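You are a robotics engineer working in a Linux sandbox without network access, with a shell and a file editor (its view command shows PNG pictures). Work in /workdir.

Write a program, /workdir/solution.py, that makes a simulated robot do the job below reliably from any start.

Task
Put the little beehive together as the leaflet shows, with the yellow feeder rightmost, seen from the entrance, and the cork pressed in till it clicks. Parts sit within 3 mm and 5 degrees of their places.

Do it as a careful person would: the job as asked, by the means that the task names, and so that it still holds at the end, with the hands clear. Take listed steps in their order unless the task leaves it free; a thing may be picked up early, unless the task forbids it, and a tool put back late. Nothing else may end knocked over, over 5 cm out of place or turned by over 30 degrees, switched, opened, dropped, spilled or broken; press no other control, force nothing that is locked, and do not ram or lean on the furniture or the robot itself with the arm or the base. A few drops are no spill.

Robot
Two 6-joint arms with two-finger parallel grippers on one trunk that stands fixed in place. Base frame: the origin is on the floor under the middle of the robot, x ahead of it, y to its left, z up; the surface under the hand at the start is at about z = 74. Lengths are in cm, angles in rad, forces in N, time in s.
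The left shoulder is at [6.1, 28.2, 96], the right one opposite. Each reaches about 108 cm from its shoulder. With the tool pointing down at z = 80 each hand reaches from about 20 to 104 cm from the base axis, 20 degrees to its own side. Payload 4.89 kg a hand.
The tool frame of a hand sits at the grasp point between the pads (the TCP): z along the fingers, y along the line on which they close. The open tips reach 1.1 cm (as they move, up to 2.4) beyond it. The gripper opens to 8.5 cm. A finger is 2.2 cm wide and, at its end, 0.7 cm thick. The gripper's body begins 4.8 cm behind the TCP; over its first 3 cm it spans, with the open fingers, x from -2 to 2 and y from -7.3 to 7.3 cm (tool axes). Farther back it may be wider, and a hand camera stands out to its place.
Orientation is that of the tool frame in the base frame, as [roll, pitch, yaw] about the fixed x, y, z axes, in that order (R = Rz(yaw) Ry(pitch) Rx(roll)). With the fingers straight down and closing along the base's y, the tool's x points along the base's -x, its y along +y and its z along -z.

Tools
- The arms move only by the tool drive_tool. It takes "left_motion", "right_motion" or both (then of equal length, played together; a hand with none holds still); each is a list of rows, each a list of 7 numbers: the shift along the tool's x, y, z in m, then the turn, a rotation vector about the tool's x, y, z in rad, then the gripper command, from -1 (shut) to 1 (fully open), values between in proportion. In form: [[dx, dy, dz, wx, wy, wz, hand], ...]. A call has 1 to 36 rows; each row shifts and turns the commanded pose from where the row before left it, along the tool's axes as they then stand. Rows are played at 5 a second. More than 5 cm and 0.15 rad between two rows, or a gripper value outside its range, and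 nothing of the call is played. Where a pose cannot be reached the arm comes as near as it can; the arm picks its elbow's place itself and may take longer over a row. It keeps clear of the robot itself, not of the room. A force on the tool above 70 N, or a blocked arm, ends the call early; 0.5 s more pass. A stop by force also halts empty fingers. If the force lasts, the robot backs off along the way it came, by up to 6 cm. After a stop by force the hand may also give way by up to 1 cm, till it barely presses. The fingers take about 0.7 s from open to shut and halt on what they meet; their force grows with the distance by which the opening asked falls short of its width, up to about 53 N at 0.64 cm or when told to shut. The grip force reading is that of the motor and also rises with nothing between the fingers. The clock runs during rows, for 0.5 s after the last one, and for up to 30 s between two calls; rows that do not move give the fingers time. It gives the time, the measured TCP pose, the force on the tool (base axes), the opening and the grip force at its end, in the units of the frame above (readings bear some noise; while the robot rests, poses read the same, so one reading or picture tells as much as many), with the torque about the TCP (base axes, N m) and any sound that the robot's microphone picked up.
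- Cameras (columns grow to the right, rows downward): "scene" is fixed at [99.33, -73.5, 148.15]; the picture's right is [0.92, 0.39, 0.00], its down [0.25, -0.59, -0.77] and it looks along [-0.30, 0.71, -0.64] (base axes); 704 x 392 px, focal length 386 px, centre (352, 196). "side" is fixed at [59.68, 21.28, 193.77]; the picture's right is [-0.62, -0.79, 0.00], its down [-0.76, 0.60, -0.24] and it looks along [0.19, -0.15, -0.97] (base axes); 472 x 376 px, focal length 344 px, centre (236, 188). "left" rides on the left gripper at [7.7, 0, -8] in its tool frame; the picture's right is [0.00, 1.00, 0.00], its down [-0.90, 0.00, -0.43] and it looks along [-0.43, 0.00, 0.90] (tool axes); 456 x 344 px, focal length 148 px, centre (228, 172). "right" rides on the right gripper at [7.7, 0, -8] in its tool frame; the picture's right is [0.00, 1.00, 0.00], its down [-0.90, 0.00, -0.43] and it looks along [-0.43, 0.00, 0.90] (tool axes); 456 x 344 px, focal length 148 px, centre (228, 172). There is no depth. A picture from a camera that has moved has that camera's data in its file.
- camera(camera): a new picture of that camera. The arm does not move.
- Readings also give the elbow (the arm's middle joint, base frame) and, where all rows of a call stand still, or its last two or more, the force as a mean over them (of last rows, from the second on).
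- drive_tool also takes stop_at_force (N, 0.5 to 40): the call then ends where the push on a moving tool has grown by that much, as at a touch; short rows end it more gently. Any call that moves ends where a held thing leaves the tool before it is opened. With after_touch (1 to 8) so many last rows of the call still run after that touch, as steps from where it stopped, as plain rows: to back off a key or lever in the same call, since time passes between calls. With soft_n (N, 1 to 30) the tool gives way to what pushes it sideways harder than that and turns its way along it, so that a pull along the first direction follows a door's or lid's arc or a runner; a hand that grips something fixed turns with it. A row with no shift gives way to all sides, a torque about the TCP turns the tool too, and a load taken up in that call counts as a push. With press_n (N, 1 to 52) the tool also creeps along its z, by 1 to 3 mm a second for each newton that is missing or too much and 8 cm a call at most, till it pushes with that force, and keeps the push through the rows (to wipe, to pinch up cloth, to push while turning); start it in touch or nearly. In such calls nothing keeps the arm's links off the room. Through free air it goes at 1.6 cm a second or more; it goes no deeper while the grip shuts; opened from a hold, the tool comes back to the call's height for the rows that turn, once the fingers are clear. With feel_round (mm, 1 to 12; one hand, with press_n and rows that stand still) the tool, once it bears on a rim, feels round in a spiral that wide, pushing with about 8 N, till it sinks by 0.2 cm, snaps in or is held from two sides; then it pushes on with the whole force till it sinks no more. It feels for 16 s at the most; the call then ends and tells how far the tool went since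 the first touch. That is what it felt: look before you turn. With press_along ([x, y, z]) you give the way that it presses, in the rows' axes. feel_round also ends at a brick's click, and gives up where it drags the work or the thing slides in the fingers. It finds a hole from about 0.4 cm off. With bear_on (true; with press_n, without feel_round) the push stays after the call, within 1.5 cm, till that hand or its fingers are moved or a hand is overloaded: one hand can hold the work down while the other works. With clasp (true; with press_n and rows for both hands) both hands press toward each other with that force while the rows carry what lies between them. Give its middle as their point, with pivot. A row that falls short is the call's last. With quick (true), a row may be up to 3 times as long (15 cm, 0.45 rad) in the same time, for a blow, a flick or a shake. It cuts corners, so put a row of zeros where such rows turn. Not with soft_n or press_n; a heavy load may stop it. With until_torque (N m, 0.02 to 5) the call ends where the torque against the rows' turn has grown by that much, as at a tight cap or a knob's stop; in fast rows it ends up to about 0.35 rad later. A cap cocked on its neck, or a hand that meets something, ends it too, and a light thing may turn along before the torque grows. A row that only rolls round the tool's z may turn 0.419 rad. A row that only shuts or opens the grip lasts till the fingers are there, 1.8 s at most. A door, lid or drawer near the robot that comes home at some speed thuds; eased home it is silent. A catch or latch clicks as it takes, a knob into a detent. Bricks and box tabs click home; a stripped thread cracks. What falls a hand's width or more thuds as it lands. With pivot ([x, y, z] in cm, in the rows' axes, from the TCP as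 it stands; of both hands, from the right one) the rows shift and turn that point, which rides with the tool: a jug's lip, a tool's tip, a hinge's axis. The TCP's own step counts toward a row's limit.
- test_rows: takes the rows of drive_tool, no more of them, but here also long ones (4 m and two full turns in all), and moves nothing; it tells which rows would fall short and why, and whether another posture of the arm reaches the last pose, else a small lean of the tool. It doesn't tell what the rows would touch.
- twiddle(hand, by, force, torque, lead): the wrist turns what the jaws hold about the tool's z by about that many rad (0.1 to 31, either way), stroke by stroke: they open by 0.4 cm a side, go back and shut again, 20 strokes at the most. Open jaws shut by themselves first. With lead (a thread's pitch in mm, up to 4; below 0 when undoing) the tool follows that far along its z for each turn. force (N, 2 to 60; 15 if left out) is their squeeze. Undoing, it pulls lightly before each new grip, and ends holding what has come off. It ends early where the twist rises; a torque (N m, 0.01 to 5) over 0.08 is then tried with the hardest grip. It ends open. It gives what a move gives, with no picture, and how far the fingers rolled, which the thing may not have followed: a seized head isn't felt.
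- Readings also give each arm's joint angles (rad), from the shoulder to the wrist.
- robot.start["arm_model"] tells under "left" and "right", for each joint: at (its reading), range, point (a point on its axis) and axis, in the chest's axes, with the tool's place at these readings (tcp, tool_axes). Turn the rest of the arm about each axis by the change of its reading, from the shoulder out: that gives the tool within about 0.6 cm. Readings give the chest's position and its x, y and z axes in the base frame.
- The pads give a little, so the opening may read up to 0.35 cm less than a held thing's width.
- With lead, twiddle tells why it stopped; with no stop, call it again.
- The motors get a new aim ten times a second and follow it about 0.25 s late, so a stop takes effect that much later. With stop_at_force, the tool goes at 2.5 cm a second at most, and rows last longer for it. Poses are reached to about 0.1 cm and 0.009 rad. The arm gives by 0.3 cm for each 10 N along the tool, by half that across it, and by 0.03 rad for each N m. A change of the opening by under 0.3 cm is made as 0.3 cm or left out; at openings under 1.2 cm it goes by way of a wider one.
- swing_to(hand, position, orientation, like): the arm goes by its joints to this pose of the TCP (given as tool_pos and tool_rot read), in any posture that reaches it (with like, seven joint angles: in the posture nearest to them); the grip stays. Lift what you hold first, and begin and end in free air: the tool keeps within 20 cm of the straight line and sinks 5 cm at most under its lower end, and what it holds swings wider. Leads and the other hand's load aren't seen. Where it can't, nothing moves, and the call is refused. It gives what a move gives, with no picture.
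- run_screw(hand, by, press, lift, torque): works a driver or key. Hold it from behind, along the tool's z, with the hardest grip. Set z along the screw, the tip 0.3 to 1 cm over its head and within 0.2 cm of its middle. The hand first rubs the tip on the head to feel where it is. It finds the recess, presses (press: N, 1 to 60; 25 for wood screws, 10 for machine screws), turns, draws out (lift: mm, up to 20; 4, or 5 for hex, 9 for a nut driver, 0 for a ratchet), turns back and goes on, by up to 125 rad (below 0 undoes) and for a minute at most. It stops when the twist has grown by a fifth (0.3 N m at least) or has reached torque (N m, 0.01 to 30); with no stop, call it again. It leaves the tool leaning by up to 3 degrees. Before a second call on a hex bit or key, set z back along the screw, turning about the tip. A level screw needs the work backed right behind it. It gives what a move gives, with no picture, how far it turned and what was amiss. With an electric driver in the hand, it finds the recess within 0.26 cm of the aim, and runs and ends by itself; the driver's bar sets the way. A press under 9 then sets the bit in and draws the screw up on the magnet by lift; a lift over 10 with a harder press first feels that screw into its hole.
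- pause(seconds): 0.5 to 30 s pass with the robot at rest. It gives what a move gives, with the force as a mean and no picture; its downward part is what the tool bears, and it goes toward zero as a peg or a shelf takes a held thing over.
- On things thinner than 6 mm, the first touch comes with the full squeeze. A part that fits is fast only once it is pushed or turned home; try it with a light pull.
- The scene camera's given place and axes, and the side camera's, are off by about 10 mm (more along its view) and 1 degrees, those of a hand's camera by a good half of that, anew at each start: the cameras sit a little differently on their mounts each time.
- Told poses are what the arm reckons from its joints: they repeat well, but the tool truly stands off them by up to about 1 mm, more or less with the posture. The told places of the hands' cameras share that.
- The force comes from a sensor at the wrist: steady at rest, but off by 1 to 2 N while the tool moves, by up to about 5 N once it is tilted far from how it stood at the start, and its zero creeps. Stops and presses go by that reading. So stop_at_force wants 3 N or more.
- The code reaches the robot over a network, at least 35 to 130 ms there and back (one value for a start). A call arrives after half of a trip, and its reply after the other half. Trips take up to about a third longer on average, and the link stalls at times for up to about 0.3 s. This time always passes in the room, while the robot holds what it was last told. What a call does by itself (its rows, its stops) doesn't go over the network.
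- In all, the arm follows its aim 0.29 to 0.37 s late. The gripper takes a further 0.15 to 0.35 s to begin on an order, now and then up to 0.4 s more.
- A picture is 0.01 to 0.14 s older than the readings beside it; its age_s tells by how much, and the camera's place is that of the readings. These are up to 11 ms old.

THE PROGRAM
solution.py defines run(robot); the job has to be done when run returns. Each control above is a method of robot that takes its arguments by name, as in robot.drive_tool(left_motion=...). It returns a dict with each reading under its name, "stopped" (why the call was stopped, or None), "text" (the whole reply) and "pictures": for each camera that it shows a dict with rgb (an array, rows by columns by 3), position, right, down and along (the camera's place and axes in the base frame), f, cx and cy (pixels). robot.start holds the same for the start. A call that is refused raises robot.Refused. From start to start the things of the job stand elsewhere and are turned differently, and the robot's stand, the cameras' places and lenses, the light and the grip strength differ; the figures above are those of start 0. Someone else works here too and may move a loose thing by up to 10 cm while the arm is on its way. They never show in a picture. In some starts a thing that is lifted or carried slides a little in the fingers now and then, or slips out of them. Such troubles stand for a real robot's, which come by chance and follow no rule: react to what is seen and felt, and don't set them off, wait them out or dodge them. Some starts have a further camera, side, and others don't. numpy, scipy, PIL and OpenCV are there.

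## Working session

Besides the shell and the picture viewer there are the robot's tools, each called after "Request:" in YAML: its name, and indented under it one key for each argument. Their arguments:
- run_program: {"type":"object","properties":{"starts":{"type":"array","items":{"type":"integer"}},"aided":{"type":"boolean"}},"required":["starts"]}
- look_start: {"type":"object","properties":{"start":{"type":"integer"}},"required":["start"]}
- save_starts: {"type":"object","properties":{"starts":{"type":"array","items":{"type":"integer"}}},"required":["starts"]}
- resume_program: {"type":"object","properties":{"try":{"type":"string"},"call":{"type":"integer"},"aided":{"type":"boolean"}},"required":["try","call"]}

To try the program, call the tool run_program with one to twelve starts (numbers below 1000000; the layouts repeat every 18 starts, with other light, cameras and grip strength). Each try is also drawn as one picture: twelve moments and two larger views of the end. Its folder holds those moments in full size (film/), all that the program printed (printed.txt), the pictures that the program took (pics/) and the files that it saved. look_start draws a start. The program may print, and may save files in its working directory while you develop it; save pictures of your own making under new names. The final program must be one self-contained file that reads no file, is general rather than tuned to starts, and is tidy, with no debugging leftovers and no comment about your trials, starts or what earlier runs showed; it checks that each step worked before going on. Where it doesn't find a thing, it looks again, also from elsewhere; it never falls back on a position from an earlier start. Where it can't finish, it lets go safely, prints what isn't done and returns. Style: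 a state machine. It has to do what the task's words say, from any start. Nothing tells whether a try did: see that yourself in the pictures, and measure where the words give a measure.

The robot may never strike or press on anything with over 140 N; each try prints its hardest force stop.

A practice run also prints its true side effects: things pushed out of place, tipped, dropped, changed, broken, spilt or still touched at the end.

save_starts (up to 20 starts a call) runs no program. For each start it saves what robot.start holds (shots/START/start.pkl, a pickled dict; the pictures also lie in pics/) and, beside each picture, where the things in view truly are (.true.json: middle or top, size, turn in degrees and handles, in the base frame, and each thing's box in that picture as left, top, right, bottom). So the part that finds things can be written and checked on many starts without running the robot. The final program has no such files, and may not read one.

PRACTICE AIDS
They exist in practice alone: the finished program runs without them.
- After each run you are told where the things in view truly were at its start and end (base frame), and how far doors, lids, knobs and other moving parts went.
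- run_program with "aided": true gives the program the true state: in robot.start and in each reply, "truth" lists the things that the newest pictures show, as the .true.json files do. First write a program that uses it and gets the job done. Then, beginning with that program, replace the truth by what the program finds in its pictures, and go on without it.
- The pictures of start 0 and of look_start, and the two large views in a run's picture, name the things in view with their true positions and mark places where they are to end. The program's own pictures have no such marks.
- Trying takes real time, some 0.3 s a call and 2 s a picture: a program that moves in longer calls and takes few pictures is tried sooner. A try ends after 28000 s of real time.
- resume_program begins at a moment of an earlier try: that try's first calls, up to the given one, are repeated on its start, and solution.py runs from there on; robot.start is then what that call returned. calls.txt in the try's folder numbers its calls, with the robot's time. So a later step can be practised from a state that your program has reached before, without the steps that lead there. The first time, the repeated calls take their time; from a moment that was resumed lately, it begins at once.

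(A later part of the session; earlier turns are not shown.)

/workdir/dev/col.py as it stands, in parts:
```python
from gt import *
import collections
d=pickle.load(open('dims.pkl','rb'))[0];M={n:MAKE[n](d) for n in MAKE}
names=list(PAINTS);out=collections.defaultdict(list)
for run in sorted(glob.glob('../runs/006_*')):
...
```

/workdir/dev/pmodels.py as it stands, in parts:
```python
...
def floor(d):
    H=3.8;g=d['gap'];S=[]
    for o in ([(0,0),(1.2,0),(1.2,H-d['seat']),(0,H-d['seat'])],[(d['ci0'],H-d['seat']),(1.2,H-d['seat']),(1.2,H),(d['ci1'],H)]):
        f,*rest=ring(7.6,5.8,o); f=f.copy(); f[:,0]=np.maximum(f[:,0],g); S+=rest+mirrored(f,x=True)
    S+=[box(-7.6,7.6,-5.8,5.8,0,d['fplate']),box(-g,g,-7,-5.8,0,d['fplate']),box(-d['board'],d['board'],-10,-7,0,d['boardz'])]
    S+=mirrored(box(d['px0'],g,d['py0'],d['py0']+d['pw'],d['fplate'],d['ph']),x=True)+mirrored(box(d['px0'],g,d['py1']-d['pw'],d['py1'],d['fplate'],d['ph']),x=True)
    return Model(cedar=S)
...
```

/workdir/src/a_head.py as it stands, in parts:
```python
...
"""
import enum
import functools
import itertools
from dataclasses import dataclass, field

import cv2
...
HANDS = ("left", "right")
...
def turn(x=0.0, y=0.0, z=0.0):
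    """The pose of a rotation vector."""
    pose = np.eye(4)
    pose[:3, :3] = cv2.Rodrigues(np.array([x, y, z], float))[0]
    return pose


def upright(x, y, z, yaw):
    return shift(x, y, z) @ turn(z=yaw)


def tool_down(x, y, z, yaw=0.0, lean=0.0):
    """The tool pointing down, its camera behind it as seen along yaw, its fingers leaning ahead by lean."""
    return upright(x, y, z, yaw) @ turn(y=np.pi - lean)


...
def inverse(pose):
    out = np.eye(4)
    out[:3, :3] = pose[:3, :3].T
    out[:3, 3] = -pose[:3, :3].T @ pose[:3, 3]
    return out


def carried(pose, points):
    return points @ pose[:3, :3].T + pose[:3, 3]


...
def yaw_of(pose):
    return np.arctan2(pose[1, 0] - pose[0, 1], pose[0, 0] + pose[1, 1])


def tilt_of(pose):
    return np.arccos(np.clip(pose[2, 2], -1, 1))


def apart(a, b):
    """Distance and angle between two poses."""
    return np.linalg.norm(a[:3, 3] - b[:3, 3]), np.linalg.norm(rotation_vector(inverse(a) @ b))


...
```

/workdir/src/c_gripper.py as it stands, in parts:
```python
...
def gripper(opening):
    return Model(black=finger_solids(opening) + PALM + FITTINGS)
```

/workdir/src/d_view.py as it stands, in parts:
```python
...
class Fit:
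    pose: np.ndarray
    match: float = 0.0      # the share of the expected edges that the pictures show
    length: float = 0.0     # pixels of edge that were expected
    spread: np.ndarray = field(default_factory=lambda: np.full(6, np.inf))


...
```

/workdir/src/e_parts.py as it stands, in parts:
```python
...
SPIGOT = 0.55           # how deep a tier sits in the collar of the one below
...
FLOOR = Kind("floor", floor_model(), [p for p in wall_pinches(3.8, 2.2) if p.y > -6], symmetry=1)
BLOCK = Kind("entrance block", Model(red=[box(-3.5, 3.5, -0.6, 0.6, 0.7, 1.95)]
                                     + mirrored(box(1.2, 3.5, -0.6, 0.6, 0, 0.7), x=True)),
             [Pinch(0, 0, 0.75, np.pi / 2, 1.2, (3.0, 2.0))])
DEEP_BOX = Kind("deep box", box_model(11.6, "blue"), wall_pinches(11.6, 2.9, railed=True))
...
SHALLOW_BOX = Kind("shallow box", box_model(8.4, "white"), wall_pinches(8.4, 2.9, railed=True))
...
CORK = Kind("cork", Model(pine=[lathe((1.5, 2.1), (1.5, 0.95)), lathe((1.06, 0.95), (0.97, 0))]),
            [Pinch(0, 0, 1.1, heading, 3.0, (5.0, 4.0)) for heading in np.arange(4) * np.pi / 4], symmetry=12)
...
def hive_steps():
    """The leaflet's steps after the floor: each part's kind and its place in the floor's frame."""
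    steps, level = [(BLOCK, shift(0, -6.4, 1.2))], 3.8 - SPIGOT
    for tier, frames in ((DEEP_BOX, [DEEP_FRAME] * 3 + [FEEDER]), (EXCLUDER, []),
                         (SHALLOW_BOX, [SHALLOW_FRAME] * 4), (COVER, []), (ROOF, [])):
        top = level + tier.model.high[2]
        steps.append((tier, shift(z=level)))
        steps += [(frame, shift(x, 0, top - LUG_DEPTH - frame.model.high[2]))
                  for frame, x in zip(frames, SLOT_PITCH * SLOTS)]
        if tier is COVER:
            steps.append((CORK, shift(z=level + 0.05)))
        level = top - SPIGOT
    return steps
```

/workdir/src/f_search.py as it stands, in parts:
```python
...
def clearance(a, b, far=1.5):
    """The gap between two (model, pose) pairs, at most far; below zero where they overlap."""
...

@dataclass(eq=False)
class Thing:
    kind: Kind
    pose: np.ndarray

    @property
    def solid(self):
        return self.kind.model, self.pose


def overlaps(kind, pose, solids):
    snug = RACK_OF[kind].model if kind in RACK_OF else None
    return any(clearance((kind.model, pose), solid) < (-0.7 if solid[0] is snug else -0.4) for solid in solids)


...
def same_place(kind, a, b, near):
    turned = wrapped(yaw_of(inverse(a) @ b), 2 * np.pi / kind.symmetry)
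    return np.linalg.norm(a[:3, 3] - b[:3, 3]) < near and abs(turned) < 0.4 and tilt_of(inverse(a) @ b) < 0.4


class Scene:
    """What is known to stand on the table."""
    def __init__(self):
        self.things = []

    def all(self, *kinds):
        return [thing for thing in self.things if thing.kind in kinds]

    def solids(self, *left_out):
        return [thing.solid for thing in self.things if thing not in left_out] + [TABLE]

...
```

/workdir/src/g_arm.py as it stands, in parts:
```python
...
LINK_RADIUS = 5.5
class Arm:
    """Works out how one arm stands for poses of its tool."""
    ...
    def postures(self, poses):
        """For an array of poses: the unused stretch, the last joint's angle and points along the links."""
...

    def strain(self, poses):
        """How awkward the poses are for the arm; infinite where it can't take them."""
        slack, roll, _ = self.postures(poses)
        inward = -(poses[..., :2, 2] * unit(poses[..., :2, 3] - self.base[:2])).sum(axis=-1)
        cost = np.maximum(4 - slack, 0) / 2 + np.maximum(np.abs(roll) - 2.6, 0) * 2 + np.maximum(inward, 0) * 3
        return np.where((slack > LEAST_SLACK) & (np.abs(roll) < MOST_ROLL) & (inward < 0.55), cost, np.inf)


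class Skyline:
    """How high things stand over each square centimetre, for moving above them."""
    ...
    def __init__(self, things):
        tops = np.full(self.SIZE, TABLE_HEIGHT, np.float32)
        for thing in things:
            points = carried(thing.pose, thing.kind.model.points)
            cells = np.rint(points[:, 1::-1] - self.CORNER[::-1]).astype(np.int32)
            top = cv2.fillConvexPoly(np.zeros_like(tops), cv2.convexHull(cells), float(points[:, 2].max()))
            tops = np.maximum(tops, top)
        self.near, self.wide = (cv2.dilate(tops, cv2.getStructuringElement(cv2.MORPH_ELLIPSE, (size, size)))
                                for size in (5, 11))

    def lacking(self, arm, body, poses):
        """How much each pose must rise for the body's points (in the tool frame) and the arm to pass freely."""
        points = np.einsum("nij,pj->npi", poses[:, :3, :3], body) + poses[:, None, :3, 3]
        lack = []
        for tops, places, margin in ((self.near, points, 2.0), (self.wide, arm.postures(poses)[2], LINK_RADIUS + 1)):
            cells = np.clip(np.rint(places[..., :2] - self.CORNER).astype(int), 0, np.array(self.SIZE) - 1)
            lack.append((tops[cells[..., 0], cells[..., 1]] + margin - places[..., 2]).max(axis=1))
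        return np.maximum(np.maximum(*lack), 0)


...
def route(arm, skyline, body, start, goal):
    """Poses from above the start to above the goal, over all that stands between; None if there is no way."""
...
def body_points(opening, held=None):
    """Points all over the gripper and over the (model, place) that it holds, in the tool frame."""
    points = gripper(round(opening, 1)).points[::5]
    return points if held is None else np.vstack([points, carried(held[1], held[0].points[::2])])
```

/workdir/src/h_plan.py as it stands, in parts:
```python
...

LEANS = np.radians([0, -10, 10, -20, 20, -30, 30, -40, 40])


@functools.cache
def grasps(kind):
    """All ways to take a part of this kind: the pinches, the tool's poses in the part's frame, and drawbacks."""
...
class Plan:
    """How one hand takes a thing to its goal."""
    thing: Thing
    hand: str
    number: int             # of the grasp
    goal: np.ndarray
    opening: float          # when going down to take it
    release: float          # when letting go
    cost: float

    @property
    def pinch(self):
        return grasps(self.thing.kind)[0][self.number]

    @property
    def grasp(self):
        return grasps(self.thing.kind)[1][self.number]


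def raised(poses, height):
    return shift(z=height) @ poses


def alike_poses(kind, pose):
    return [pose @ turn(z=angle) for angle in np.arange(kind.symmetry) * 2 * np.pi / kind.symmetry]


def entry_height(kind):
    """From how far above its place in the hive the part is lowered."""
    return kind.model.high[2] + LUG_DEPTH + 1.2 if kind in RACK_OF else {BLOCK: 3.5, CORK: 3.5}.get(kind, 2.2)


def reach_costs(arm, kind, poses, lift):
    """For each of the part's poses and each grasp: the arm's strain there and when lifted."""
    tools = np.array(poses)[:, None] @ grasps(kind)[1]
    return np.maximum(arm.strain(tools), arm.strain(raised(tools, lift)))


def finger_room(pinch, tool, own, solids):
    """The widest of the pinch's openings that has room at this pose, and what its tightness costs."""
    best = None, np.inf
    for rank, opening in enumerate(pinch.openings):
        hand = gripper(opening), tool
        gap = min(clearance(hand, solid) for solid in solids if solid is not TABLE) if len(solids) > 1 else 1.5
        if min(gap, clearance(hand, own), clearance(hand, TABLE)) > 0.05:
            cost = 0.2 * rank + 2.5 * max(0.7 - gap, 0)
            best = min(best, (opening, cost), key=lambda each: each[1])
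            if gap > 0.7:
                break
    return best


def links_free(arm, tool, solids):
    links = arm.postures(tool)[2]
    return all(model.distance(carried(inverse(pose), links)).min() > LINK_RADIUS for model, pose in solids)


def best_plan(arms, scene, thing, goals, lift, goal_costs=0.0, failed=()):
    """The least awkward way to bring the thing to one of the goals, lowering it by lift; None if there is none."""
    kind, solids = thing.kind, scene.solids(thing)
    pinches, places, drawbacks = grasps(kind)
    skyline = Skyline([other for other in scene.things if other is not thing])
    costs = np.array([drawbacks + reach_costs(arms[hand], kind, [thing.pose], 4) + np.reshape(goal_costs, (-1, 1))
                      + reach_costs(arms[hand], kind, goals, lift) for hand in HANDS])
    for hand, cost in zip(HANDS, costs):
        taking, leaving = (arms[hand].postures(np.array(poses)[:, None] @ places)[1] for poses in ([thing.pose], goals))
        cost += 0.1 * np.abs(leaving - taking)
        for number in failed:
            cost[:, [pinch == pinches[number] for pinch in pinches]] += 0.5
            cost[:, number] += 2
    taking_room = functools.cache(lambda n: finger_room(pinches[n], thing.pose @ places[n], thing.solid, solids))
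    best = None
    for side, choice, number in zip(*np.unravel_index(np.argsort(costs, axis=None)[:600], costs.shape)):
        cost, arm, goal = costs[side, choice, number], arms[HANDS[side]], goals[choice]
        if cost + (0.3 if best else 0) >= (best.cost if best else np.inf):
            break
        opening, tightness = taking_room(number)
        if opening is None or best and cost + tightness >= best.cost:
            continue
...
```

```bash
cd /workdir && python3 - <<'E'
def sub(f,a,b,n=1):
    s=open(f).read(); assert a in s,(f,a); open(f,'w').write(s.replace(a,b,n))
sub('src/g_arm.py','''    def strain(self, poses):
        """How awkward the poses are for the arm; infinite where it can't take them."""
        slack, roll, _ = self.postures(poses)
''','''    def strain(self, poses, solids=()):
        """How awkward the poses are for the arm; infinite where it can't take them among the solids."""
        slack, roll, links = self.postures(poses)
        for model, pose in solids:
            if pose[2, 3] + model.high[2] + LINK_RADIUS > links[..., 2].min():
                outside = np.abs(carried(inverse(pose), links) - model.middle) - (model.high - model.middle)
                slack = slack * (np.linalg.norm(np.maximum(outside, 0), axis=-1).min(axis=-1) > LINK_RADIUS)
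''')
sub('src/g_arm.py','''        tops = np.full(self.SIZE, TABLE_HEIGHT, np.float32)
        for thing in things:
            points = carried(thing.pose, thing.kind.model.points)
            cells = np.rint(points[:, 1::-1] - self.CORNER[::-1]).astype(np.int32)
            top = cv2.fillConvexPoly(np.zeros_like(tops), cv2.convexHull(cells), float(points[:, 2].max()))
            tops = np.maximum(tops, top)
        self.near, self.wide = (cv2.dilate(tops, cv2.getStructuringElement(cv2.MORPH_ELLIPSE, (size, size)))
                                for size in (5, 11))
''','''        self.tops = np.full(self.SIZE, TABLE_HEIGHT, np.float32)
        for thing in things:
            self.tops = np.maximum(self.tops, self.covered(thing.points) * np.float32(thing.points[:, 2].max()))
        self.near, self.wide = (cv2.dilate(self.tops, cv2.getStructuringElement(cv2.MORPH_ELLIPSE, (size, size)))
                                for size in (5, 11))

    @classmethod
    def cells(cls, points):
        cells = np.clip(np.rint(points[..., :2] - cls.CORNER).astype(np.int32), 0, np.int32(cls.SIZE) - 1)
        return cells[..., 0], cells[..., 1]

    @classmethod
    def covered(cls, points):
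        """The cells under the points' convex hull."""
        outline = cv2.convexHull(np.stack(cls.cells(points)[::-1], axis=1))
        return cv2.fillConvexPoly(np.zeros(cls.SIZE, np.uint8), outline, 1)
''')
sub('src/g_arm.py','''            cells = np.clip(np.rint(places[..., :2] - self.CORNER).astype(int), 0, np.array(self.SIZE) - 1)
            lack.append((tops[cells[..., 0], cells[..., 1]] + margin - places[..., 2]).max(axis=1))
''','''            lack.append((tops[self.cells(places)] + margin - places[..., 2]).max(axis=1))
''')
sub('src/f_search.py','''        return self.kind.model, self.pose

''','''        return self.kind.model, self.pose

    @property
    def points(self):
        return carried(self.pose, self.kind.model.points)

''')
sub('src/f_search.py','''        self.things = []
''','''        self.things = []
        self.surface = None     # the cells of a skyline that are known to be table top

    def without(self, *left_out):
        return [thing for thing in self.things if thing not in left_out]
''')
sub('src/f_search.py','''[thing.solid for thing in self.things if thing not in left_out] + [TABLE]''','''[thing.solid for thing in self.without(*left_out)] + [TABLE]''')
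s=open('src/h_plan.py').read()
a=s.index('def reach_costs')
s=s[:a]+'''def finger_room(pinch, tool, own, solids):
    """The widest of the pinch's openings that has room at this pose, and what its tightness costs."""
    best = None, np.inf
    for rank, opening in enumerate(pinch.openings):
        hand = gripper(opening), tool
        gap = min(clearance(hand, solid) for solid in solids if solid is not TABLE)
        if min(gap, clearance(hand, own), clearance(hand, TABLE)) > 0.05:
            best = min(best, (opening, 0.2 * rank + 2.5 * max(0.7 - gap, 0)), key=lambda each: each[1])
            if gap > 0.7:
                break
    return best


def cheapest(plans):
    return min(filter(None, plans), key=lambda plan: plan.cost, default=None)


class Planner:
    """Chooses hands, grasps and places."""

    def __init__(self, arms, scene):
        self.arms, self.scene = arms, scene
        self.failed = []        # (thing, number of the grasp) of attempts that went wrong

    def reach_costs(self, kind, poses, lift, solids=()):
        """For each hand, each of the part's poses and each grasp: the arm's strain there and when lifted."""
        tools = np.array(poses)[:, None] @ grasps(kind)[1]
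        return np.array([np.maximum(arm.strain(tools, solids), arm.strain(raised(tools, lift))) for arm in self.arms])

    def taking_costs(self, thing, solids=()):
        pinches, _, drawbacks = grasps(thing.kind)
        costs = drawbacks + self.reach_costs(thing.kind, [thing.pose], 4, solids)
        for number in (number for failed, number in self.failed if failed is thing):
            costs[..., [pinch == pinches[number] for pinch in pinches]] += 0.4
            costs[..., number] += 1
        return costs

    def placing_costs(self, kind, goal):
        return self.reach_costs(kind, alike_poses(kind, goal), entry_height(kind)).min(axis=1, keepdims=True)

    def access(self, thing, solids):
        """The least that it costs to take the thing among these solids."""
        pinches, places, _ = grasps(thing.kind)
        costs, best = self.taking_costs(thing, solids).min(axis=(0, 1)), np.inf
        for number in np.argsort(costs)[:40]:
            if costs[number] < best:
                room = finger_room(pinches[number], thing.pose @ places[number], thing.solid, solids)
                best = min(best, costs[number] + room[1])
        return best

    def transfer(self, thing, goals, lift, goal_costs=0.0):
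        """The least awkward way to bring the thing to one of the goals, lowering it by lift; None if there is none."""
        kind, solids, skyline = thing.kind, self.scene.solids(thing), Skyline(self.scene.without(thing))
        pinches, places, _ = grasps(kind)
        costs = (self.taking_costs(thing, solids) + self.reach_costs(kind, goals, lift, solids)
                 + np.reshape(goal_costs, (-1, 1)))
        for arm, cost in zip(self.arms, costs):
            cost += 0.1 * np.abs(arm.postures(np.array(goals)[:, None] @ places)[1] - arm.postures(thing.pose @ places)[1])
        taking_room = functools.cache(lambda n: finger_room(pinches[n], thing.pose @ places[n], thing.solid, solids))
        best = None
        for side, choice, number in zip(*np.unravel_index(np.argsort(costs, axis=None)[:600], costs.shape)):
            cost, goal, bound = costs[side, choice, number], goals[choice], best.cost - 0.2 if best else np.inf
            if cost >= bound:
                break
            opening, tightness = taking_room(number)
            if cost + tightness >= bound:
                continue
            start, end = thing.pose @ places[number], goal @ places[number]
            release, end_tightness = finger_room(pinches[number], end, (kind.model, goal), solids)
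            cost += tightness + 0.3 * end_tightness
            body = body_points(opening, (kind.model, inverse(places[number])))
            if cost < bound and route(self.arms[side], skyline, body, start, end):
                best = Plan(thing, side, number, goal, opening, release, cost)
        return best

    def free_spots(self, thing, margin, ignored=()):
        """Poses on the table at which the thing would stand clear of the others by the margin."""
        free = Skyline(self.scene.without(thing, *ignored)).tops <= TABLE_HEIGHT
        room = cv2.distanceTransform(np.uint8(free), cv2.DIST_L2, 5) * self.scene.surface
        middles = np.argwhere(room[::2, ::2] > margin) * 2 + Skyline.CORNER
        model, spots = thing.kind.model, []
        footprint = np.array(list(itertools.product(*np.linspace(model.low[:2], model.high[:2], 9).T)))
        for yaw in np.arange(0, 2 * np.pi - 0.01, 2 * np.pi if thing.kind is CORK else np.pi / 12):
            fits = room[Skyline.cells(middles[:, None] + footprint @ turn(z=yaw)[:2, :2].T)].min(axis=1) > margin
            spots += [upright(x, y, TABLE_HEIGHT, yaw) for x, y in middles[fits]]
        return spots

    def staging(self, thing, goal, hive):
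        """A plan that sets the thing down where it can be taken anew for its goal, beside the finished hive."""
        kind = thing.kind
        onward = grasps(kind)[2] + self.placing_costs(kind, goal)
        for margin in (4.5, 2.5):
            spots = [spot for spot in self.free_spots(thing, margin)
                     if spot[0, 3] < goal[0, 3] + 5 and clearance((kind.model, spot), hive[0], 5) > 1.5 * margin - 2]
            spots = [spots[index] for index in np.random.default_rng(0).permutation(len(spots))[:150]]
            if spots:
                costs = (onward + self.reach_costs(kind, spots, 4, hive)).min(axis=(0, 2))
                plan = self.transfer(thing, spots, 3, costs + STAGING_COST)
                if plan:
                    return plan
        return None

    def site_cost(self, site):
        """About how awkward it is to build on a floor at this pose."""
        total, used = 0, collections.Counter()
        for kind, place in hive_steps():
            placing = self.placing_costs(kind, site @ place)
            costs = [(placing + grasps(kind)[2]).min() + STAGING_COST]
            costs += [(placing + self.taking_costs(thing)).min() for thing in self.scene.all(kind)[used[kind]:][:1]]
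            total += min(costs)
            used[kind] += 1
        return total

    def site(self, floor):
        """Where to build: where the floor stands, unless the arms work much more easily elsewhere."""
        small = self.scene.all(BLOCK, CORK)

        def effort(spot):
            in_the_way = sum(clearance((FLOOR.model, spot), thing.solid) < 1.2 for thing in small)
            return MOVING_COST + STAGING_COST * in_the_way + 0.05 * apart(spot, floor.pose)[0]

        spots = sorted(self.free_spots(floor, 2, small), key=lambda spot: np.hypot(*spot[:2, 3] * [1, 2]))[::2][:400]
        rough = [effort(spot) + 0.6 * np.hypot(*spot[:2, 3] * [1, 2]) + 6 * abs(spot[0, 0]) for spot in spots]
        options = [(self.site_cost(spots[index]) + effort(spots[index]), spots[index]) for index in np.argsort(rough)[:30]]
        return min(options + [(self.site_cost(floor.pose), floor.pose)], key=lambda each: each[0])[1]
'''
s=s.replace("    hand: str\n","    side: int               # which hand\n").replace('''LEANS = np.radians([0, -10, 10, -20, 20, -30, 30, -40, 40])
''','''LEANS = np.radians([0, -10, 10, -20, 20, -30, 30, -40, 40])
STAGING_COST = 2.5      # of setting a part down on the way, in the measure of the arms' strain
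MOVING_COST = 8.0       # of building elsewhere than where the floor stands
''')
open('src/h_plan.py','w').write(s)
sub('src/a_head.py','import enum\n','import collections\nimport enum\n')
E
cat > dev/t10.py <<'E'
from lib import *
ALL={k.name:k for k in INVENTORY}
def load(run):
    S=Scene();S.things=[Thing(ALL[n],p) for n,p in pickle.load(open(run+'/scene.pkl','rb')) if n in ALL]
    S.surface=Skyline.covered(np.vstack([t.points for t in S.things]))
    st=pickle.load(open(f"../shots/{int(run.split('start')[1])%18}/start.pkl",'rb'));return S,[Arm(st,h) for h in HANDS],st
def desc(p):
    if p is None: return 'NONE'
    return f"{'lr'[p.side]}{np.degrees(tilt_of(p.grasp@turn(y=np.pi))):.0f}:{p.cost:.1f}"
if __name__=='__main__':
  for run in sorted(glob.glob('../runs/006_*'))[int(sys.argv[1])::int(sys.argv[2])]:
    S,A,st=load(run);t0=time.time();P=Planner(A,S)
    F=S.all(FLOOR)[0];done=[F];out=[];c0=P.site_cost(F.pose);site=P.site(F)
    out.append(f'{c0:.1f}')
    if site is not F.pose:
        out.append(f'-> {site[:2,3]} {np.degrees(yaw_of(site)):.0f} {P.site_cost(site):.1f}')
    hive=[(FLOOR.model,site)]+[(k.model,site@p) for k,p in hive_steps()];goal={k:site@p for k,p in hive_steps()}
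    def stage(t,tag):
        p=P.staging(t,goal[t.kind],hive);out.append(f'[{tag} {t.kind.name} {desc(p)} {p.goal[:2,3] if p else ""}]')
        if p: t.pose=p.goal
    old=F.pose
    if site is not F.pose:
        for t in S.all(BLOCK,CORK):
            if clearance((FLOOR.model,site),t.solid)<1.2: stage(t,'clear')
        out.append(desc(P.transfer(F,[site],3)));F.pose=site
    for kind,place in hive_steps():
        if kind in(DEEP_BOX,SHALLOW_BOX):
            for t in S.without(*done):
                if t.kind.pinches and t.kind is not kind and P.access(t,S.solids(t)+[(kind.model,site@place)])>P.access(t,S.solids(t))+1: stage(t,'early')
        for _ in range(2):
            T=[t for t in S.all(kind) if t not in done]
            p=cheapest(P.transfer(t,alike_poses(kind,site@place),entry_height(kind)) for t in T)
            if p is None or p.cost>STAGING_COST+1.5:
                q=cheapest(P.staging(t,site@place,hive) for t in T)
                if q and cheapest([p,q]) is q and _==0: out.append(f'[{desc(p)} stage {desc(q)} {q.goal[:2,3]}]');q.thing.pose=q.goal;continue
            break
        out.append(desc(p))
        t=p.thing if p else T[0];t.pose=site@place;done.append(t)
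    print(run[-2:],old[:2,3].round(),round(np.degrees(yaw_of(old))),round(time.time()-t0),'s',*out,flush=True)
E
cd dev && export OMP_NUM_THREADS=1 OPENBLAS_NUM_THREADS=1 && (python3 t10.py 0 2 > g0.txt & python3 t10.py 1 2 > g1.txt; wait; cat g0.txt g1.txt)
```

```text
19 [86. -1.] -93 3 s 12.0 l0:0.0 l10:0.2 l10:1.5 l20:1.4 l20:1.2 l20:2.1 l0:0.3 r10:0.2 r30:2.6 r20:1.9 r20:2.9 r40:5.7 l30:1.5 l20:0.8 l20:1.4
21 [85. -0.] -90 3 s 11.6 l0:0.3 l0:0.2 l10:1.3 l10:1.3 l20:1.2 l20:1.8 l0:0.3 r20:0.7 l20:1.8 r20:1.7 r20:2.9 NONE l30:2.2 r20:0.8 r20:1.2
23 [ 88. -10.] -95 4 s 16.4 -> [72. -8.] 0 4.0 [clear cork NONE ] r0:0.2 NONE [early cork NONE ] l10:0.2 l0:1.1 l0:0.7 l10:0.9 l20:1.7 r10:0.2 r0:0.0 r0:1.2 r0:0.6 r0:0.6 r0:1.3 l10:0.6 NONE r0:0.0
25 [84.  6.] -90 3 s 8.0 r0:0.0 [early inner cover NONE ] l0:0.1 l10:1.3 l10:1.0 l10:0.8 l10:1.5 l0:0.3 r10:0.8 r30:3.0 r30:1.9 r20:1.8 r20:6.7 l30:2.7 l10:0.6 l10:1.9
28 [81.  0.] -92 3 s 5.5 l0:0.0 l10:0.2 l0:1.5 l10:1.6 l10:0.9 l10:1.3 l0:0.2 r10:0.2 r20:1.7 r20:1.2 r10:0.8 r10:1.3 l0:0.3 r40:3.1 r20:0.8
32 [85. -0.] -90 2 s 8.4 r0:0.0 [early inner cover NONE ] l0:0.1 l10:1.4 l10:1.4 l20:1.3 l20:2.0 l0:0.4 r20:0.6 l20:1.8 r20:1.7 r20:1.3 r10:2.1 NONE l20:0.8 r20:1.2
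20 [79.  6.] 84 3 s 5.5 l0:0.0 l20:0.6 l10:1.3 l0:0.8 l0:0.8 l0:1.1 l0:0.2 r0:0.1 r10:1.3 r10:1.5 r20:1.4 r30:2.6 l20:1.9 l10:0.4 r20:0.8
22 [99. -1.] -24 3 s inf -> [84.  0.] 60 10.5 [clear cork r0:3.1 [66. -4.]] r20:1.7 r10:0.3 l20:0.7 l10:1.5 l10:1.1 l10:1.1 l10:1.7 r0:0.2 r0:0.1 r20:1.8 r20:1.9 l30:2.7 [r40:5.1 stage r0:3.1 [70. 14.]] l20:1.7 l10:0.5 r20:0.8 r30:2.1
24 [83.  2.] 13 2 s 15.2 -> [80. -2.] 105 3.3 l0:0.2 l10:0.3 l0:0.4 l20:1.7 l10:1.2 l10:0.7 l0:1.1 l0:0.2 r0:0.2 r10:1.4 r10:0.8 r10:0.9 r20:1.8 l0:0.3 r20:0.8 r10:0.3
27 [83. -0.] -93 2 s 7.6 l0:0.0 l10:0.4 l10:1.4 l10:0.9 l10:1.0 l20:1.7 l0:0.2 r10:0.2 r20:2.4 r20:1.4 r20:1.4 r10:3.1 [NONE stage l30:4.4 [72. 22.]] l10:0.3 r20:0.8 r20:0.8
29 [85. 10.] -90 2 s 7.2 l0:0.0 [early shallow frame l30:6.0 [70. 12.]] l0:0.2 l10:1.5 l10:0.8 l10:1.0 l10:1.3 l0:0.3 r20:0.7 l10:1.3 l10:0.8 l10:1.2 r30:2.4 l20:0.8 l10:0.4 r30:2.3
33 [87. -2.] -169 4 s 26.9 -> [74. -2.] 180 3.2 [clear entrance block NONE ] [clear cork NONE ] l0:0.4 NONE [early cork NONE ] l30:1.7 l10:1.4 l0:0.8 l0:0.8 l0:1.1 l0:0.0 r0:0.1 r20:1.7 r10:0.7 r0:0.8 r20:1.7 l0:0.0 NONE r0:0.0
```

```bash
cd /workdir && python3 - <<'E'
def sub(f,a,b,n=1):
    s=open(f).read(); assert a in s,(f,a); open(f,'w').write(s.replace(a,b,n))
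sub('src/e_parts.py','''        level = top - SPIGOT
    return steps
''','''        level = top - SPIGOT
    return steps


STEPS = hive_steps()
''')
sub('src/f_search.py','''    pose: np.ndarray

    @property
    def solid''','''    pose: np.ndarray
    place: np.ndarray = None    # in the floor's frame, once it is part of the hive

    @property
    def solid''')
sub('src/f_search.py','''    def solids(self, *left_out):''','''    @property
    def floor(self):
        return self.all(FLOOR)[0]

    @property
    def hive(self):
        return [thing for thing in self.things if thing.place is not None]

    def loose(self, kind):
        return [thing for thing in self.all(kind) if thing.place is None]

    def copy(self):
        scene = Scene()
        scene.things, scene.surface = [dataclasses.replace(thing) for thing in self.things], self.surface
        return scene

    def solids(self, *left_out):''')
sub('src/a_head.py','import enum\n','import dataclasses\nimport enum\n')
sub('src/a_head.py','from dataclasses import dataclass, field\n','')
import glob
for f in glob.glob('src/*.py'):
    s=open(f).read().replace('@dataclass\n','@dataclasses.dataclass\n').replace('@dataclass(','@dataclasses.dataclass(').replace('= field(','= dataclasses.field(');open(f,'w').write(s)
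sub('src/h_plan.py','''    cost: float

''','''    cost: float
    place: np.ndarray = None    # of the goal in the floor's frame, where it lies in the hive

''')
s=open('src/h_plan.py').read()
a=s.index('    def staging(')
s=s[:a]+'''    def staging(self, thing, site):
        """A plan that sets the thing down where it can be taken anew, beside the finished hive."""
        kind, hive = thing.kind, [(FLOOR.model, site)] + [(each.model, site @ place) for each, place in STEPS]
        onward = grasps(kind)[2] + self.placing_costs(kind, site @ dict(STEPS)[kind])
        for margin in (4.5, 2.5, 1.5):
            spots = self.free_spots(thing, margin, [Thing(FLOOR, site)])
            spots = [spots[index] for index in np.random.default_rng(0).permutation(len(spots))[:150]]
            if spots:
                costs = (onward + self.reach_costs(kind, spots, 4, hive)).min(axis=(0, 2))
                plan = self.transfer(thing, spots, 3, costs + STAGING_COST)
                if plan:
                    return plan
        return None

    def floor_move(self, site):
        """The next move that brings the floor to the site: small parts that are in the way go first."""
        for thing in self.scene.all(BLOCK, CORK):
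            if clearance((FLOOR.model, site), thing.solid) < 1:
                return self.staging(thing, site)
        return self.transfer(self.scene.floor, [site], 3)

    def rescue(self, kind, place):
        """A plan that fetches a part from behind the hive before this tier bars the way to it."""
        site = self.scene.floor.pose
        for thing in self.scene.without(*self.scene.hive):
            if thing.kind.pinches and thing.kind is not kind and apart(thing.pose, site)[0] < 35:
                solids = self.scene.solids(thing)
                if self.access(thing, solids + [(kind.model, site @ place)]) > self.access(thing, solids) + 1.5:
                    if plan := self.staging(thing, site):
                        return plan
        return None

    def next_move(self, site):
        """The next plan on the way to a hive at this site; None if there is none."""
        floor = self.scene.floor
        if floor.place is None:
            return self.floor_move(site)
        kind, place = STEPS[len(self.scene.hive) - 1]
        if kind in (DEEP_BOX, SHALLOW_BOX) and (plan := self.rescue(kind, place)):
            return plan
        things = self.scene.loose(kind)
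        plan = cheapest(self.transfer(thing, alike_poses(kind, floor.pose @ place), entry_height(kind)) for thing in things)
        if plan:
            plan.place = inverse(floor.pose) @ plan.goal
        if not plan or plan.cost > STAGING_COST + 1.5:
            plan = cheapest([plan] + [self.staging(thing, floor.pose) for thing in things])
        return plan

    def rehearse(self, site):
        """What it would cost to build the whole hive at this site; steps that can't be done count dearly."""
        scene, total = self.scene.copy(), 0.0
        planner = Planner(self.arms, scene)
        for _ in range(len(STEPS) + 8):
            if scene.floor.place is None and same_place(FLOOR, scene.floor.pose, site, 1.5):
                scene.floor.place = np.eye(4)
            plan = planner.next_move(site) if len(scene.hive) <= len(STEPS) else None
            if plan is None:
                break
            plan.thing.pose, plan.thing.place, total = plan.goal, plan.place, total + plan.cost + plan.cost ** 2 / 5
        return total + 100 * (len(STEPS) + 1 - len(scene.hive))

    def reach_cost(self, site):
        """About how awkward it is for the arms to build at this site."""
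        total = 0
        for kind, place in dict(STEPS).items():
            placing = self.placing_costs(kind, site @ place)
            costs = [min((placing + self.taking_costs(thing)).min(), (placing + grasps(kind)[2]).min() + STAGING_COST)
                     for thing in self.scene.all(kind)]
            total += sum(costs)
        return total

    def site(self):
        """Where to build: where the floor stands, unless the arms work much more easily elsewhere."""
        floor, small = self.scene.floor, self.scene.all(BLOCK, CORK)
        options = [(self.rehearse(floor.pose), floor.pose)]
        if options[0][0] > EASY_BUILD:
            spots = self.free_spots(floor, 1.9, ignored=small)
            spots = sorted(spots, key=lambda spot: np.hypot(*spot[:2, 3] * [1, 2]) + 10 * abs(spot[0, 0]))[:300:2]
            in_the_way = [sum(clearance((FLOOR.model, spot), thing.solid) < 1 for thing in small) for spot in spots]
            costs = [self.reach_cost(spot) + STAGING_COST * count for spot, count in zip(spots, in_the_way)]
            for index in np.argsort(costs):
                if len(options) < 7 and not any(same_place(FLOOR, spots[index], site, 3) for _, site in options):
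                    options.append((self.rehearse(spots[index]) + MOVING_COST, spots[index]))
        return min(options, key=lambda each: each[0])[1]
'''
s=s.replace('''MOVING_COST = 8.0       # of building elsewhere than where the floor stands
''','''MOVING_COST = 10.0      # of building elsewhere than where the floor stands
EASY_BUILD = 30.0       # the cost of a whole hive up to which no better site is sought
''')
s=s.replace("def free_spots(self, thing, margin, ignored=()):","def free_spots(self, thing, margin, added=(), ignored=()):").replace("Skyline(self.scene.without(thing, *ignored))","Skyline([*self.scene.without(thing, *ignored), *added])")
open('src/h_plan.py','w').write(s)
sub('src/a_head.py','import collections\n','')
s=open('dev/t10.py').read()
s=s[:s.index("    S,A,st=load(run);t0")]+'''    S,A,st=load(run);t0=time.time();P=Planner(A,S);F=S.floor;old=F.pose
    R=[];f=P.rehearse;P.rehearse=lambda s:(r:=f(s),R.append(round(r)))[0]
    site=P.site();out=[R,f'{time.time()-t0:.0f}s']
    if site is not F.pose: out.append(f'-> {site[:2,3]} {np.degrees(yaw_of(site)):.0f}')
    for _ in range(25):
        if F.place is None and same_place(FLOOR,F.pose,site,1.5): F.place=np.eye(4)
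        if len(S.hive)>len(STEPS): break
        p=P.next_move(site);out.append(desc(p) if p is None or p.place is not None else f'[{p.thing.kind.name} {desc(p)} {p.goal[:2,3]}]')
        if not p: break
        p.thing.pose,p.thing.place=p.goal,p.place
    print(run[-2:],old[:2,3].round(),round(np.degrees(yaw_of(old))),*out,flush=True)
'''
open('dev/t10.py','w').write(s)
E
cd dev && export OMP_NUM_THREADS=1 OPENBLAS_NUM_THREADS=1 && (python3 t10.py 0 2 > g0.txt & python3 t10.py 1 2 > g1.txt; wait; cat g0.txt g1.txt)
```

```text
19 [86. -1.] -93 [37, 23, 759, 28, 24, 29, 27] 34s -> [76.  2.] 105 [floor l0:0.3 [76.  2.]] l0:0.1 l0:0.1 l10:1.3 l0:0.8 l0:0.6 l0:1.1 l0:0.1 r10:0.2 r10:1.4 r10:0.9 r10:1.3 r40:5.7 l0:0.2 l20:0.8 r10:0.3
21 [85. -0.] -90 [418, 421, 411, 415, 414, 414, 414] 20s l0:0.3 l0:0.2 l10:1.3 l10:1.3 l20:1.2 l20:1.8 l0:0.3 r20:0.7 l20:1.8 r20:1.7 r20:2.9 NONE
23 [ 88. -10.] -95 [1500, 1505, 1504, 1504, 1505, 1501, 1504] 5s NONE
25 [84.  6.] -90 [40, 35, 29, 34, 52, 30, 42] 26s -> [76.  6.] 105 [floor l0:0.5 [76.  6.]] l0:0.6 l0:0.1 l0:1.1 l0:0.8 l0:0.6 l0:1.1 l0:0.1 r0:0.2 r10:1.3 r10:0.7 r10:1.0 r20:6.0 l30:2.7 l20:1.3 r10:0.6
28 [81.  0.] -92 [20] 2s l0:0.0 l10:0.2 l0:1.5 l10:1.6 l10:0.9 l10:1.3 l0:0.2 r10:0.2 r20:1.7 r20:1.2 r10:0.8 r10:1.3 l0:0.3 r40:3.1 r20:0.8
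32 [85. -0.] -90 [319, 1738, 24, 27, 27, 27, 1650] 23s -> [78.  0.] -90 [cork r0:2.7 [ 88. -14.]] [floor l0:0.2 [78.  0.]] r0:0.0 l0:0.1 l0:1.2 l0:0.8 l10:1.1 l10:1.3 l0:0.2 r20:0.6 r20:1.8 r10:0.8 r10:0.8 r0:1.8 l30:3.5 r10:0.4 r10:0.3
20 [79.  6.] 84 [19] 2s l0:0.0 l20:0.6 l10:1.3 l0:0.8 l0:0.8 l0:1.1 l0:0.2 r0:0.1 r10:1.3 r10:1.5 r20:1.4 r30:2.6 l20:1.9 l10:0.4 r20:0.8
22 [99. -1.] -24 [1213, 30, 30, 1614, 27, 26, 35] 15s -> [78.  0.] 90 [entrance block r0:2.7 [64.  2.]] [cork l0:2.7 [90. 34.]] [floor r10:2.3 [78.  0.]] l10:0.2 l20:0.6 l10:1.4 l10:1.0 l0:0.8 l0:1.2 l0:0.2 r0:0.2 r10:1.3 r10:0.8 r10:1.0 r20:1.9 l10:0.3 l10:0.4 r10:0.3
24 [83.  2.] 13 [51, 27, 1421, 15, 18, 21, 19] 28s -> [78.  0.] 75 [floor l0:0.1 [78.  0.]] r0:0.1 l0:0.5 l10:1.3 l10:0.9 l0:0.6 l0:1.1 l0:0.3 r0:0.1 r0:1.2 r10:0.8 r10:1.2 r20:1.9 l0:0.4 r20:0.8 r10:0.6
27 [83. -0.] -93 [30] 2s l0:0.0 l10:0.4 l10:1.4 l10:0.9 l10:1.0 l20:1.7 l0:0.2 r10:0.2 r20:2.4 r20:1.4 r20:1.4 r10:3.1 [inner cover l30:4.4 [96. 24.]] l10:0.3 r20:0.8 r20:0.8
29 [85. 10.] -90 [41, 1391, 39, 38, 32, 39, 45] 36s l0:0.0 [shallow frame l40:7.8 [ 98. -12.]] l0:0.2 l10:1.5 l10:0.8 l10:1.0 l10:1.3 l0:0.3 r20:0.7 l10:1.3 l10:0.8 r30:2.1 r30:2.8 l20:0.8 l10:0.4 r30:2.3
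33 [87. -2.] -169 [1433, 24, 21, 22, 22, 21, 770] 55s -> [80.  0.] -90 [entrance block l0:2.6 [92. 36.]] [floor r0:0.1 [80.  0.]] l0:0.0 l30:1.8 l0:1.1 l10:0.9 l10:0.7 l10:1.5 l0:0.1 r10:0.2 r20:1.8 r20:1.2 r10:0.8 r10:1.5 l0:0.7 l10:0.4 r20:0.8
```

```bash
cd /workdir/dev && export OMP_NUM_THREADS=1 OPENBLAS_NUM_THREADS=1 && cat > t13.py <<'E'
from t10 import *
def why(n,kind,pick,drop=()):
    S,A,st=load(f'../runs/006_start{n}');P=Planner(A,S);t=pick(S.all(kind));S.things=[x for x in S.things if x is t or x.kind not in drop]
    print(n,six(t.pose));pin,pl,_=grasps(kind);c=P.taking_costs(t,S.solids(t)).min(axis=(0,1))
    for k in np.argsort(c)[:8]:
        tool=t.pose@pl[k];g=gripper(pin[k].openings[-1]),tool
        print('  ',k,round(c[k],1),pin[k].y,pin[k].bottom,tool[:3,2],tool[:3,0],[(x.kind.name,round(float(d),2)) for x in S.things if (d:=clearance(g,x.solid))<.3],round(float(clearance(g,TABLE)),2))
why(21,SHALLOW_FRAME,lambda T:min(T,key=lambda t:t.pose[0,3]),[SHALLOW_FRAME])
why(23,BLOCK,lambda T:T[0])
why(19,SHALLOW_FRAME,lambda T:min(T,key=lambda t:t.pose[0,3]),[SHALLOW_FRAME])
why(19,SHALLOW_FRAME,lambda T:max(T,key=lambda t:t.pose[0,3]),[SHALLOW_FRAME])
why(25,SHALLOW_FRAME,lambda T:min(T,key=lambda t:t.pose[0,3]),[SHALLOW_FRAME])
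why(29,SHALLOW_FRAME,lambda T:max(T,key=lambda t:t.pose[0,3]),[SHALLOW_FRAME])
E
python3 t13.py
```

```text
21 [ 62.542 -26.7    74.031   0.002  -0.013  -0.057]
   45 0.0 0 5.1 [ 0.013  0.002 -1.   ] [-0.057 -0.998 -0.002] [('shallow frame', 0.2)] 1.5
   36 0.0 0 5.1 [ 0.013  0.002 -1.   ] [0.057 0.998 0.002] [('shallow frame', 0.2)] 1.5
   37 0.2 0 5.1 [ 0.022  0.175 -0.984] [0.054 0.983 0.176] [('shallow frame', 0.2)] 1.5
   38 0.2 0 5.1 [ 0.003 -0.172 -0.985] [ 0.058  0.983 -0.171] [('shallow frame', 0.2)] 1.5
   47 0.2 0 5.1 [ 0.022  0.175 -0.984] [-0.054 -0.983 -0.176] [('shallow frame', 0.2)] 1.5
   46 0.2 0 5.1 [ 0.003 -0.172 -0.985] [-0.058 -0.983  0.171] [('shallow frame', 0.2)] 1.5
   0 0.5 -2.5 5.1 [ 0.013  0.002 -1.   ] [0.057 0.998 0.002] [('shallow rack', 0.03), ('shallow frame', 0.2)] 1.5
   9 0.5 -2.5 5.1 [ 0.013  0.002 -1.   ] [-0.057 -0.998 -0.002] [('shallow rack', 0.03), ('shallow frame', 0.2)] 1.5
23 [103.996  -3.425  74.317   0.001  -0.004   2.622]
   0 inf 0 0.75 [ 0.     0.003 -1.   ] [ 0.868 -0.497 -0.001] [] 1.08
   1 inf 0 0.75 [ 0.151 -0.083 -0.985] [ 0.855 -0.49   0.172] [] 1.09
   2 inf 0 0.75 [-0.151  0.089 -0.985] [ 0.855 -0.489 -0.175] [] 1.08
   3 inf 0 0.75 [ 0.297 -0.167 -0.94 ] [ 0.816 -0.468  0.341] [] 1.08
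   4 inf 0 0.75 [-0.297  0.173 -0.939] [ 0.816 -0.466 -0.343] [] 1.08
   5 inf 0 0.75 [ 0.434 -0.246 -0.867] [ 0.752 -0.432  0.499] [] 1.08
   6 inf 0 0.75 [-0.434  0.251 -0.865] [ 0.752 -0.429 -0.501] [] 1.08
   7 inf 0 0.75 [ 0.558 -0.317 -0.767] [ 0.665 -0.382  0.642] [] 1.08
19 [ 64.326 -41.741  73.982  -0.012   0.008   3.061]
   45 0.0 0 5.1 [ 0.007 -0.005 -1.   ] [ 0.081  0.997 -0.005] [('shallow rack', 0.05), ('shallow frame', 0.2)] 1.5
   36 0.0 0 5.1 [ 0.007 -0.005 -1.   ] [-0.081 -0.997  0.005] [('shallow rack', 0.05), ('shallow frame', 0.2)] 1.5
   38 0.2 0 5.1 [ 0.021  0.168 -0.986] [-0.078 -0.983 -0.169] [('shallow rack', -0.27), ('shallow frame', 0.2)] 1.5
   46 0.2 0 5.1 [ 0.021  0.168 -0.986] [0.078 0.983 0.169] [('shallow rack', -0.27), ('shallow frame', 0.2)] 1.5
   37 0.2 0 5.1 [-0.007 -0.178 -0.984] [-0.081 -0.981  0.178] [('shallow rack', 0.08), ('shallow frame', 0.2)] 1.5
   47 0.2 0 5.1 [-0.007 -0.178 -0.984] [ 0.081  0.981 -0.178] [('shallow rack', 0.08), ('shallow frame', 0.2)] 1.5
   0 0.5 -2.5 5.1 [ 0.007 -0.005 -1.   ] [-0.081 -0.997  0.005] [('shallow frame', 0.2)] 1.5
   9 0.5 -2.5 5.1 [ 0.007 -0.005 -1.   ] [ 0.081  0.997 -0.005] [('shallow frame', 0.2)] 1.5
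19 [101.443  -9.779  74.142  -0.063   0.004   2.936]
   80 4.4 2.5 5.1 [ 0.163  0.624 -0.764] [-0.129 -0.754 -0.644] [('shallow frame', 0.2)] 1.5
   88 4.4 2.5 5.1 [ 0.163  0.624 -0.764] [0.129 0.754 0.644] [('shallow frame', 0.2)] 1.5
   98 5.0 2.5 5.6 [ 0.163  0.624 -0.764] [-0.129 -0.754 -0.644] [('shallow frame', 0.2)] 1.5
   106 5.0 2.5 5.6 [ 0.163  0.624 -0.764] [0.129 0.754 0.644] [('shallow frame', 0.2)] 1.5
   0 inf -2.5 5.1 [ 0.042 -0.007 -0.999] [-0.203 -0.979 -0.002] [('shallow frame', 0.2)] 1.5
   1 inf -2.5 5.1 [ 0.006 -0.177 -0.984] [-0.207 -0.963  0.172] [('shallow frame', 0.2)] 1.5
   2 inf -2.5 5.1 [ 0.077  0.163 -0.984] [-0.193 -0.965 -0.175] [('shallow frame', 0.2)] 1.5
   3 inf -2.5 5.1 [-0.03  -0.341 -0.939] [-0.205 -0.918  0.34 ] [('shallow frame', 0.2)] 1.5
25 [ 73.444 -28.197  74.774  -0.     -0.002   1.705]
   36 0.0 0 5.1 [ 0.002  0.001 -1.   ] [-0.991 -0.134 -0.002] [('shallow rack', -0.27), ('shallow frame', 0.2)] 1.5
   38 0.2 0 5.1 [ 0.174  0.025 -0.985] [-0.976 -0.131 -0.175] [('shallow rack', -0.27), ('shallow frame', 0.2)] 1.5
   0 0.5 -2.5 5.1 [ 0.002  0.001 -1.   ] [-0.991 -0.134 -0.002] [('shallow rack', -0.35), ('shallow frame', 0.2)] 1.5
   54 0.5 0 5.6 [ 0.002  0.001 -1.   ] [-0.991 -0.134 -0.002] [('shallow rack', -0.26), ('shallow frame', 0.2)] 1.5
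   72 0.5 2.5 5.1 [ 0.002  0.001 -1.   ] [-0.991 -0.134 -0.002] [('shallow rack', -0.15), ('shallow frame', 0.2)] 1.5
   40 0.6 0 5.1 [ 0.34   0.047 -0.939] [-0.931 -0.125 -0.344] [('shallow rack', -0.3), ('shallow frame', 0.2)] 1.5
   56 0.7 0 5.6 [ 0.174  0.025 -0.985] [-0.976 -0.131 -0.175] [('shallow rack', -0.32), ('shallow frame', 0.2)] 1.5
   2 0.7 -2.5 5.1 [ 0.174  0.025 -0.985] [-0.976 -0.131 -0.175] [('shallow rack', -0.35), ('shallow frame', 0.2)] 1.5
29 [96.888  2.834 74.122  0.003 -0.049  0.163]
   78 2.9 2.5 5.1 [ 0.123 -0.487 -0.865] [-0.116  0.858 -0.5  ] [('shallow frame', 0.2)] 1.5
   86 2.9 2.5 5.1 [ 0.123 -0.487 -0.865] [ 0.116 -0.858  0.5  ] [('shallow frame', 0.2)] 1.5
   42 2.9 0 5.1 [ 0.123 -0.487 -0.865] [-0.116  0.858 -0.5  ] [('shallow frame', 0.2)] 1.5
   50 2.9 0 5.1 [ 0.123 -0.487 -0.865] [ 0.116 -0.858  0.5  ] [('shallow frame', 0.2)] 1.5
   80 3.2 2.5 5.1 [ 0.141 -0.629 -0.765] [-0.093  0.761 -0.643] [('shallow frame', 0.2)] 1.5
   88 3.2 2.5 5.1 [ 0.141 -0.629 -0.765] [ 0.093 -0.761  0.643] [('shallow frame', 0.2)] 1.5
   44 3.2 0 5.1 [ 0.141 -0.629 -0.765] [-0.093  0.761 -0.643] [('shallow frame', 0.2)] 1.5
   52 3.2 0 5.1 [ 0.141 -0.629 -0.765] [ 0.093 -0.761  0.643] [('shallow frame', 0.2)] 1.5
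```

```bash
cd /workdir/dev && export OMP_NUM_THREADS=1 OPENBLAS_NUM_THREADS=1 && python3 - <<'E'
from t10 import *
for n in (18,23,21):
  st=pickle.load(open(f"../shots/{n%18}/start.pkl",'rb'));A=[Arm(st,h) for h in HANDS]
  for a,y in((A[0],35.6),(A[0],0),(A[1],-35.6),(A[1],0)):
    xs=np.arange(70,125,.25);print(n,y,[xs[a.postures(np.array([tool_down(x,y,z,0,np.radians(l)) for x in xs]))[0]>0].max() for z,l in((80,0),(77,0),(77,10),(77,20),(77,30),(77,40),(110,0))],a.base,a.offset,a.link,a.upper_arm,a.forearm,a.wrist)
m=st['arm_model']['left'];print({k:np.round(v,2).tolist() for k,v in m.items()})
E
```

```text
18 35.6 [np.float64(98.0), np.float64(98.25), np.float64(102.25), np.float64(106.0), np.float64(109.0), np.float64(111.25), np.float64(89.0)] [ 5.997 41.998 96.01 ] -13.402374 10.002227415941011 42.497804146605446 39.19086826770337 [ -0.002   0.006 -24.208]
18 0 [np.float64(88.0), np.float64(88.25), np.float64(92.5), np.float64(96.25), np.float64(99.25), np.float64(101.25), np.float64(77.75)] [ 5.997 41.998 96.01 ] -13.402374 10.002227415941011 42.497804146605446 39.19086826770337 [ -0.002   0.006 -24.208]
18 -35.6 [np.float64(98.0), np.float64(98.25), np.float64(102.25), np.float64(106.0), np.float64(109.0), np.float64(111.25), np.float64(89.0)] [  5.963 -42.002  96.01 ] 13.399312 10.00504686242369 42.497759212751866 39.201824544584596 [ -0.005  -0.006 -24.198]
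18 0 [np.float64(88.0), np.float64(88.25), np.float64(92.5), np.float64(96.0), np.float64(99.25), np.float64(101.25), np.float64(77.75)] [  5.963 -42.002  96.01 ] 13.399312 10.00504686242369 42.497759212751866 39.201824544584596 [ -0.005  -0.006 -24.198]
23 35.6 [np.float64(98.0), np.float64(98.25), np.float64(102.25), np.float64(106.0), np.float64(109.0), np.float64(111.25), np.float64(89.0)] [ 6.027 42.018 95.99 ] -13.402032 9.994850042533088 42.49763849379473 39.19387630158871 [  0.004  -0.006 -24.206]
23 0 [np.float64(88.0), np.float64(88.25), np.float64(92.5), np.float64(96.25), np.float64(99.25), np.float64(101.25), np.float64(77.75)] [ 6.027 42.018 95.99 ] -13.402032 9.994850042533088 42.49763849379473 39.19387630158871 [  0.004  -0.006 -24.206]
23 -35.6 [np.float64(98.0), np.float64(98.25), np.float64(102.25), np.float64(106.0), np.float64(109.0), np.float64(111.25), np.float64(89.0)] [  5.993 -41.982  95.99 ] 13.393899999999999 10.001573882972325 42.49591406259873 39.198879212953216 [  0.004  -0.005 -24.21 ]
23 0 [np.float64(88.0), np.float64(88.25), np.float64(92.5), np.float64(96.25), np.float64(99.25), np.float64(101.25), np.float64(77.75)] [  5.993 -41.982  95.99 ] 13.393899999999999 10.001573882972325 42.49591406259873 39.198879212953216 [  0.004  -0.005 -24.21 ]
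21 35.6 [np.float64(98.0), np.float64(98.25), np.float64(102.25), np.float64(106.0), np.float64(109.0), np.float64(111.25), np.float64(89.0)] [ 6.   42.   95.99] -13.397537000000003 9.999386554010849 42.49826359025454 39.20558194332109 [ -0.002   0.004 -24.205]
21 0 [np.float64(88.0), np.float64(88.25), np.float64(92.5), np.float64(96.25), np.float64(99.25), np.float64(101.25), np.float64(77.75)] [ 6.   42.   95.99] -13.397537000000003 9.999386554010849 42.49826359025454 39.20558194332109 [ -0.002   0.004 -24.205]
21 -35.6 [np.float64(98.0), np.float64(98.25), np.float64(102.25), np.float64(106.0), np.float64(109.0), np.float64(111.25), np.float64(89.0)] [  6.   -42.    95.99] 13.397358000000002 9.995733405076617 42.502062337382846 39.205049386630066 [  0.     -0.002 -24.207]
21 0 [np.float64(88.0), np.float64(88.25), np.float64(92.5), np.float64(96.25), np.float64(99.25), np.float64(101.25), np.float64(77.75)] [  6.   -42.    95.99] 13.397358000000002 9.995733405076617 42.502062337382846 39.205049386630066 [  0.     -0.002 -24.207]Traceback (most recent call last):
  File "<stdin>", line 6, in <module>
    return _wrapfunc(a, 'round', decimals=decimals, out=out)
    return _wrapit(obj, method, *args, **kwds)
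    result = getattr(arr, method)(*args, **kwds)
numpy._core._exceptions._UFuncOutputCastingError: Cannot cast ufunc 'multiply' output from dtype('float64') to dtype('bool') with casting rule 'same_kind'
```

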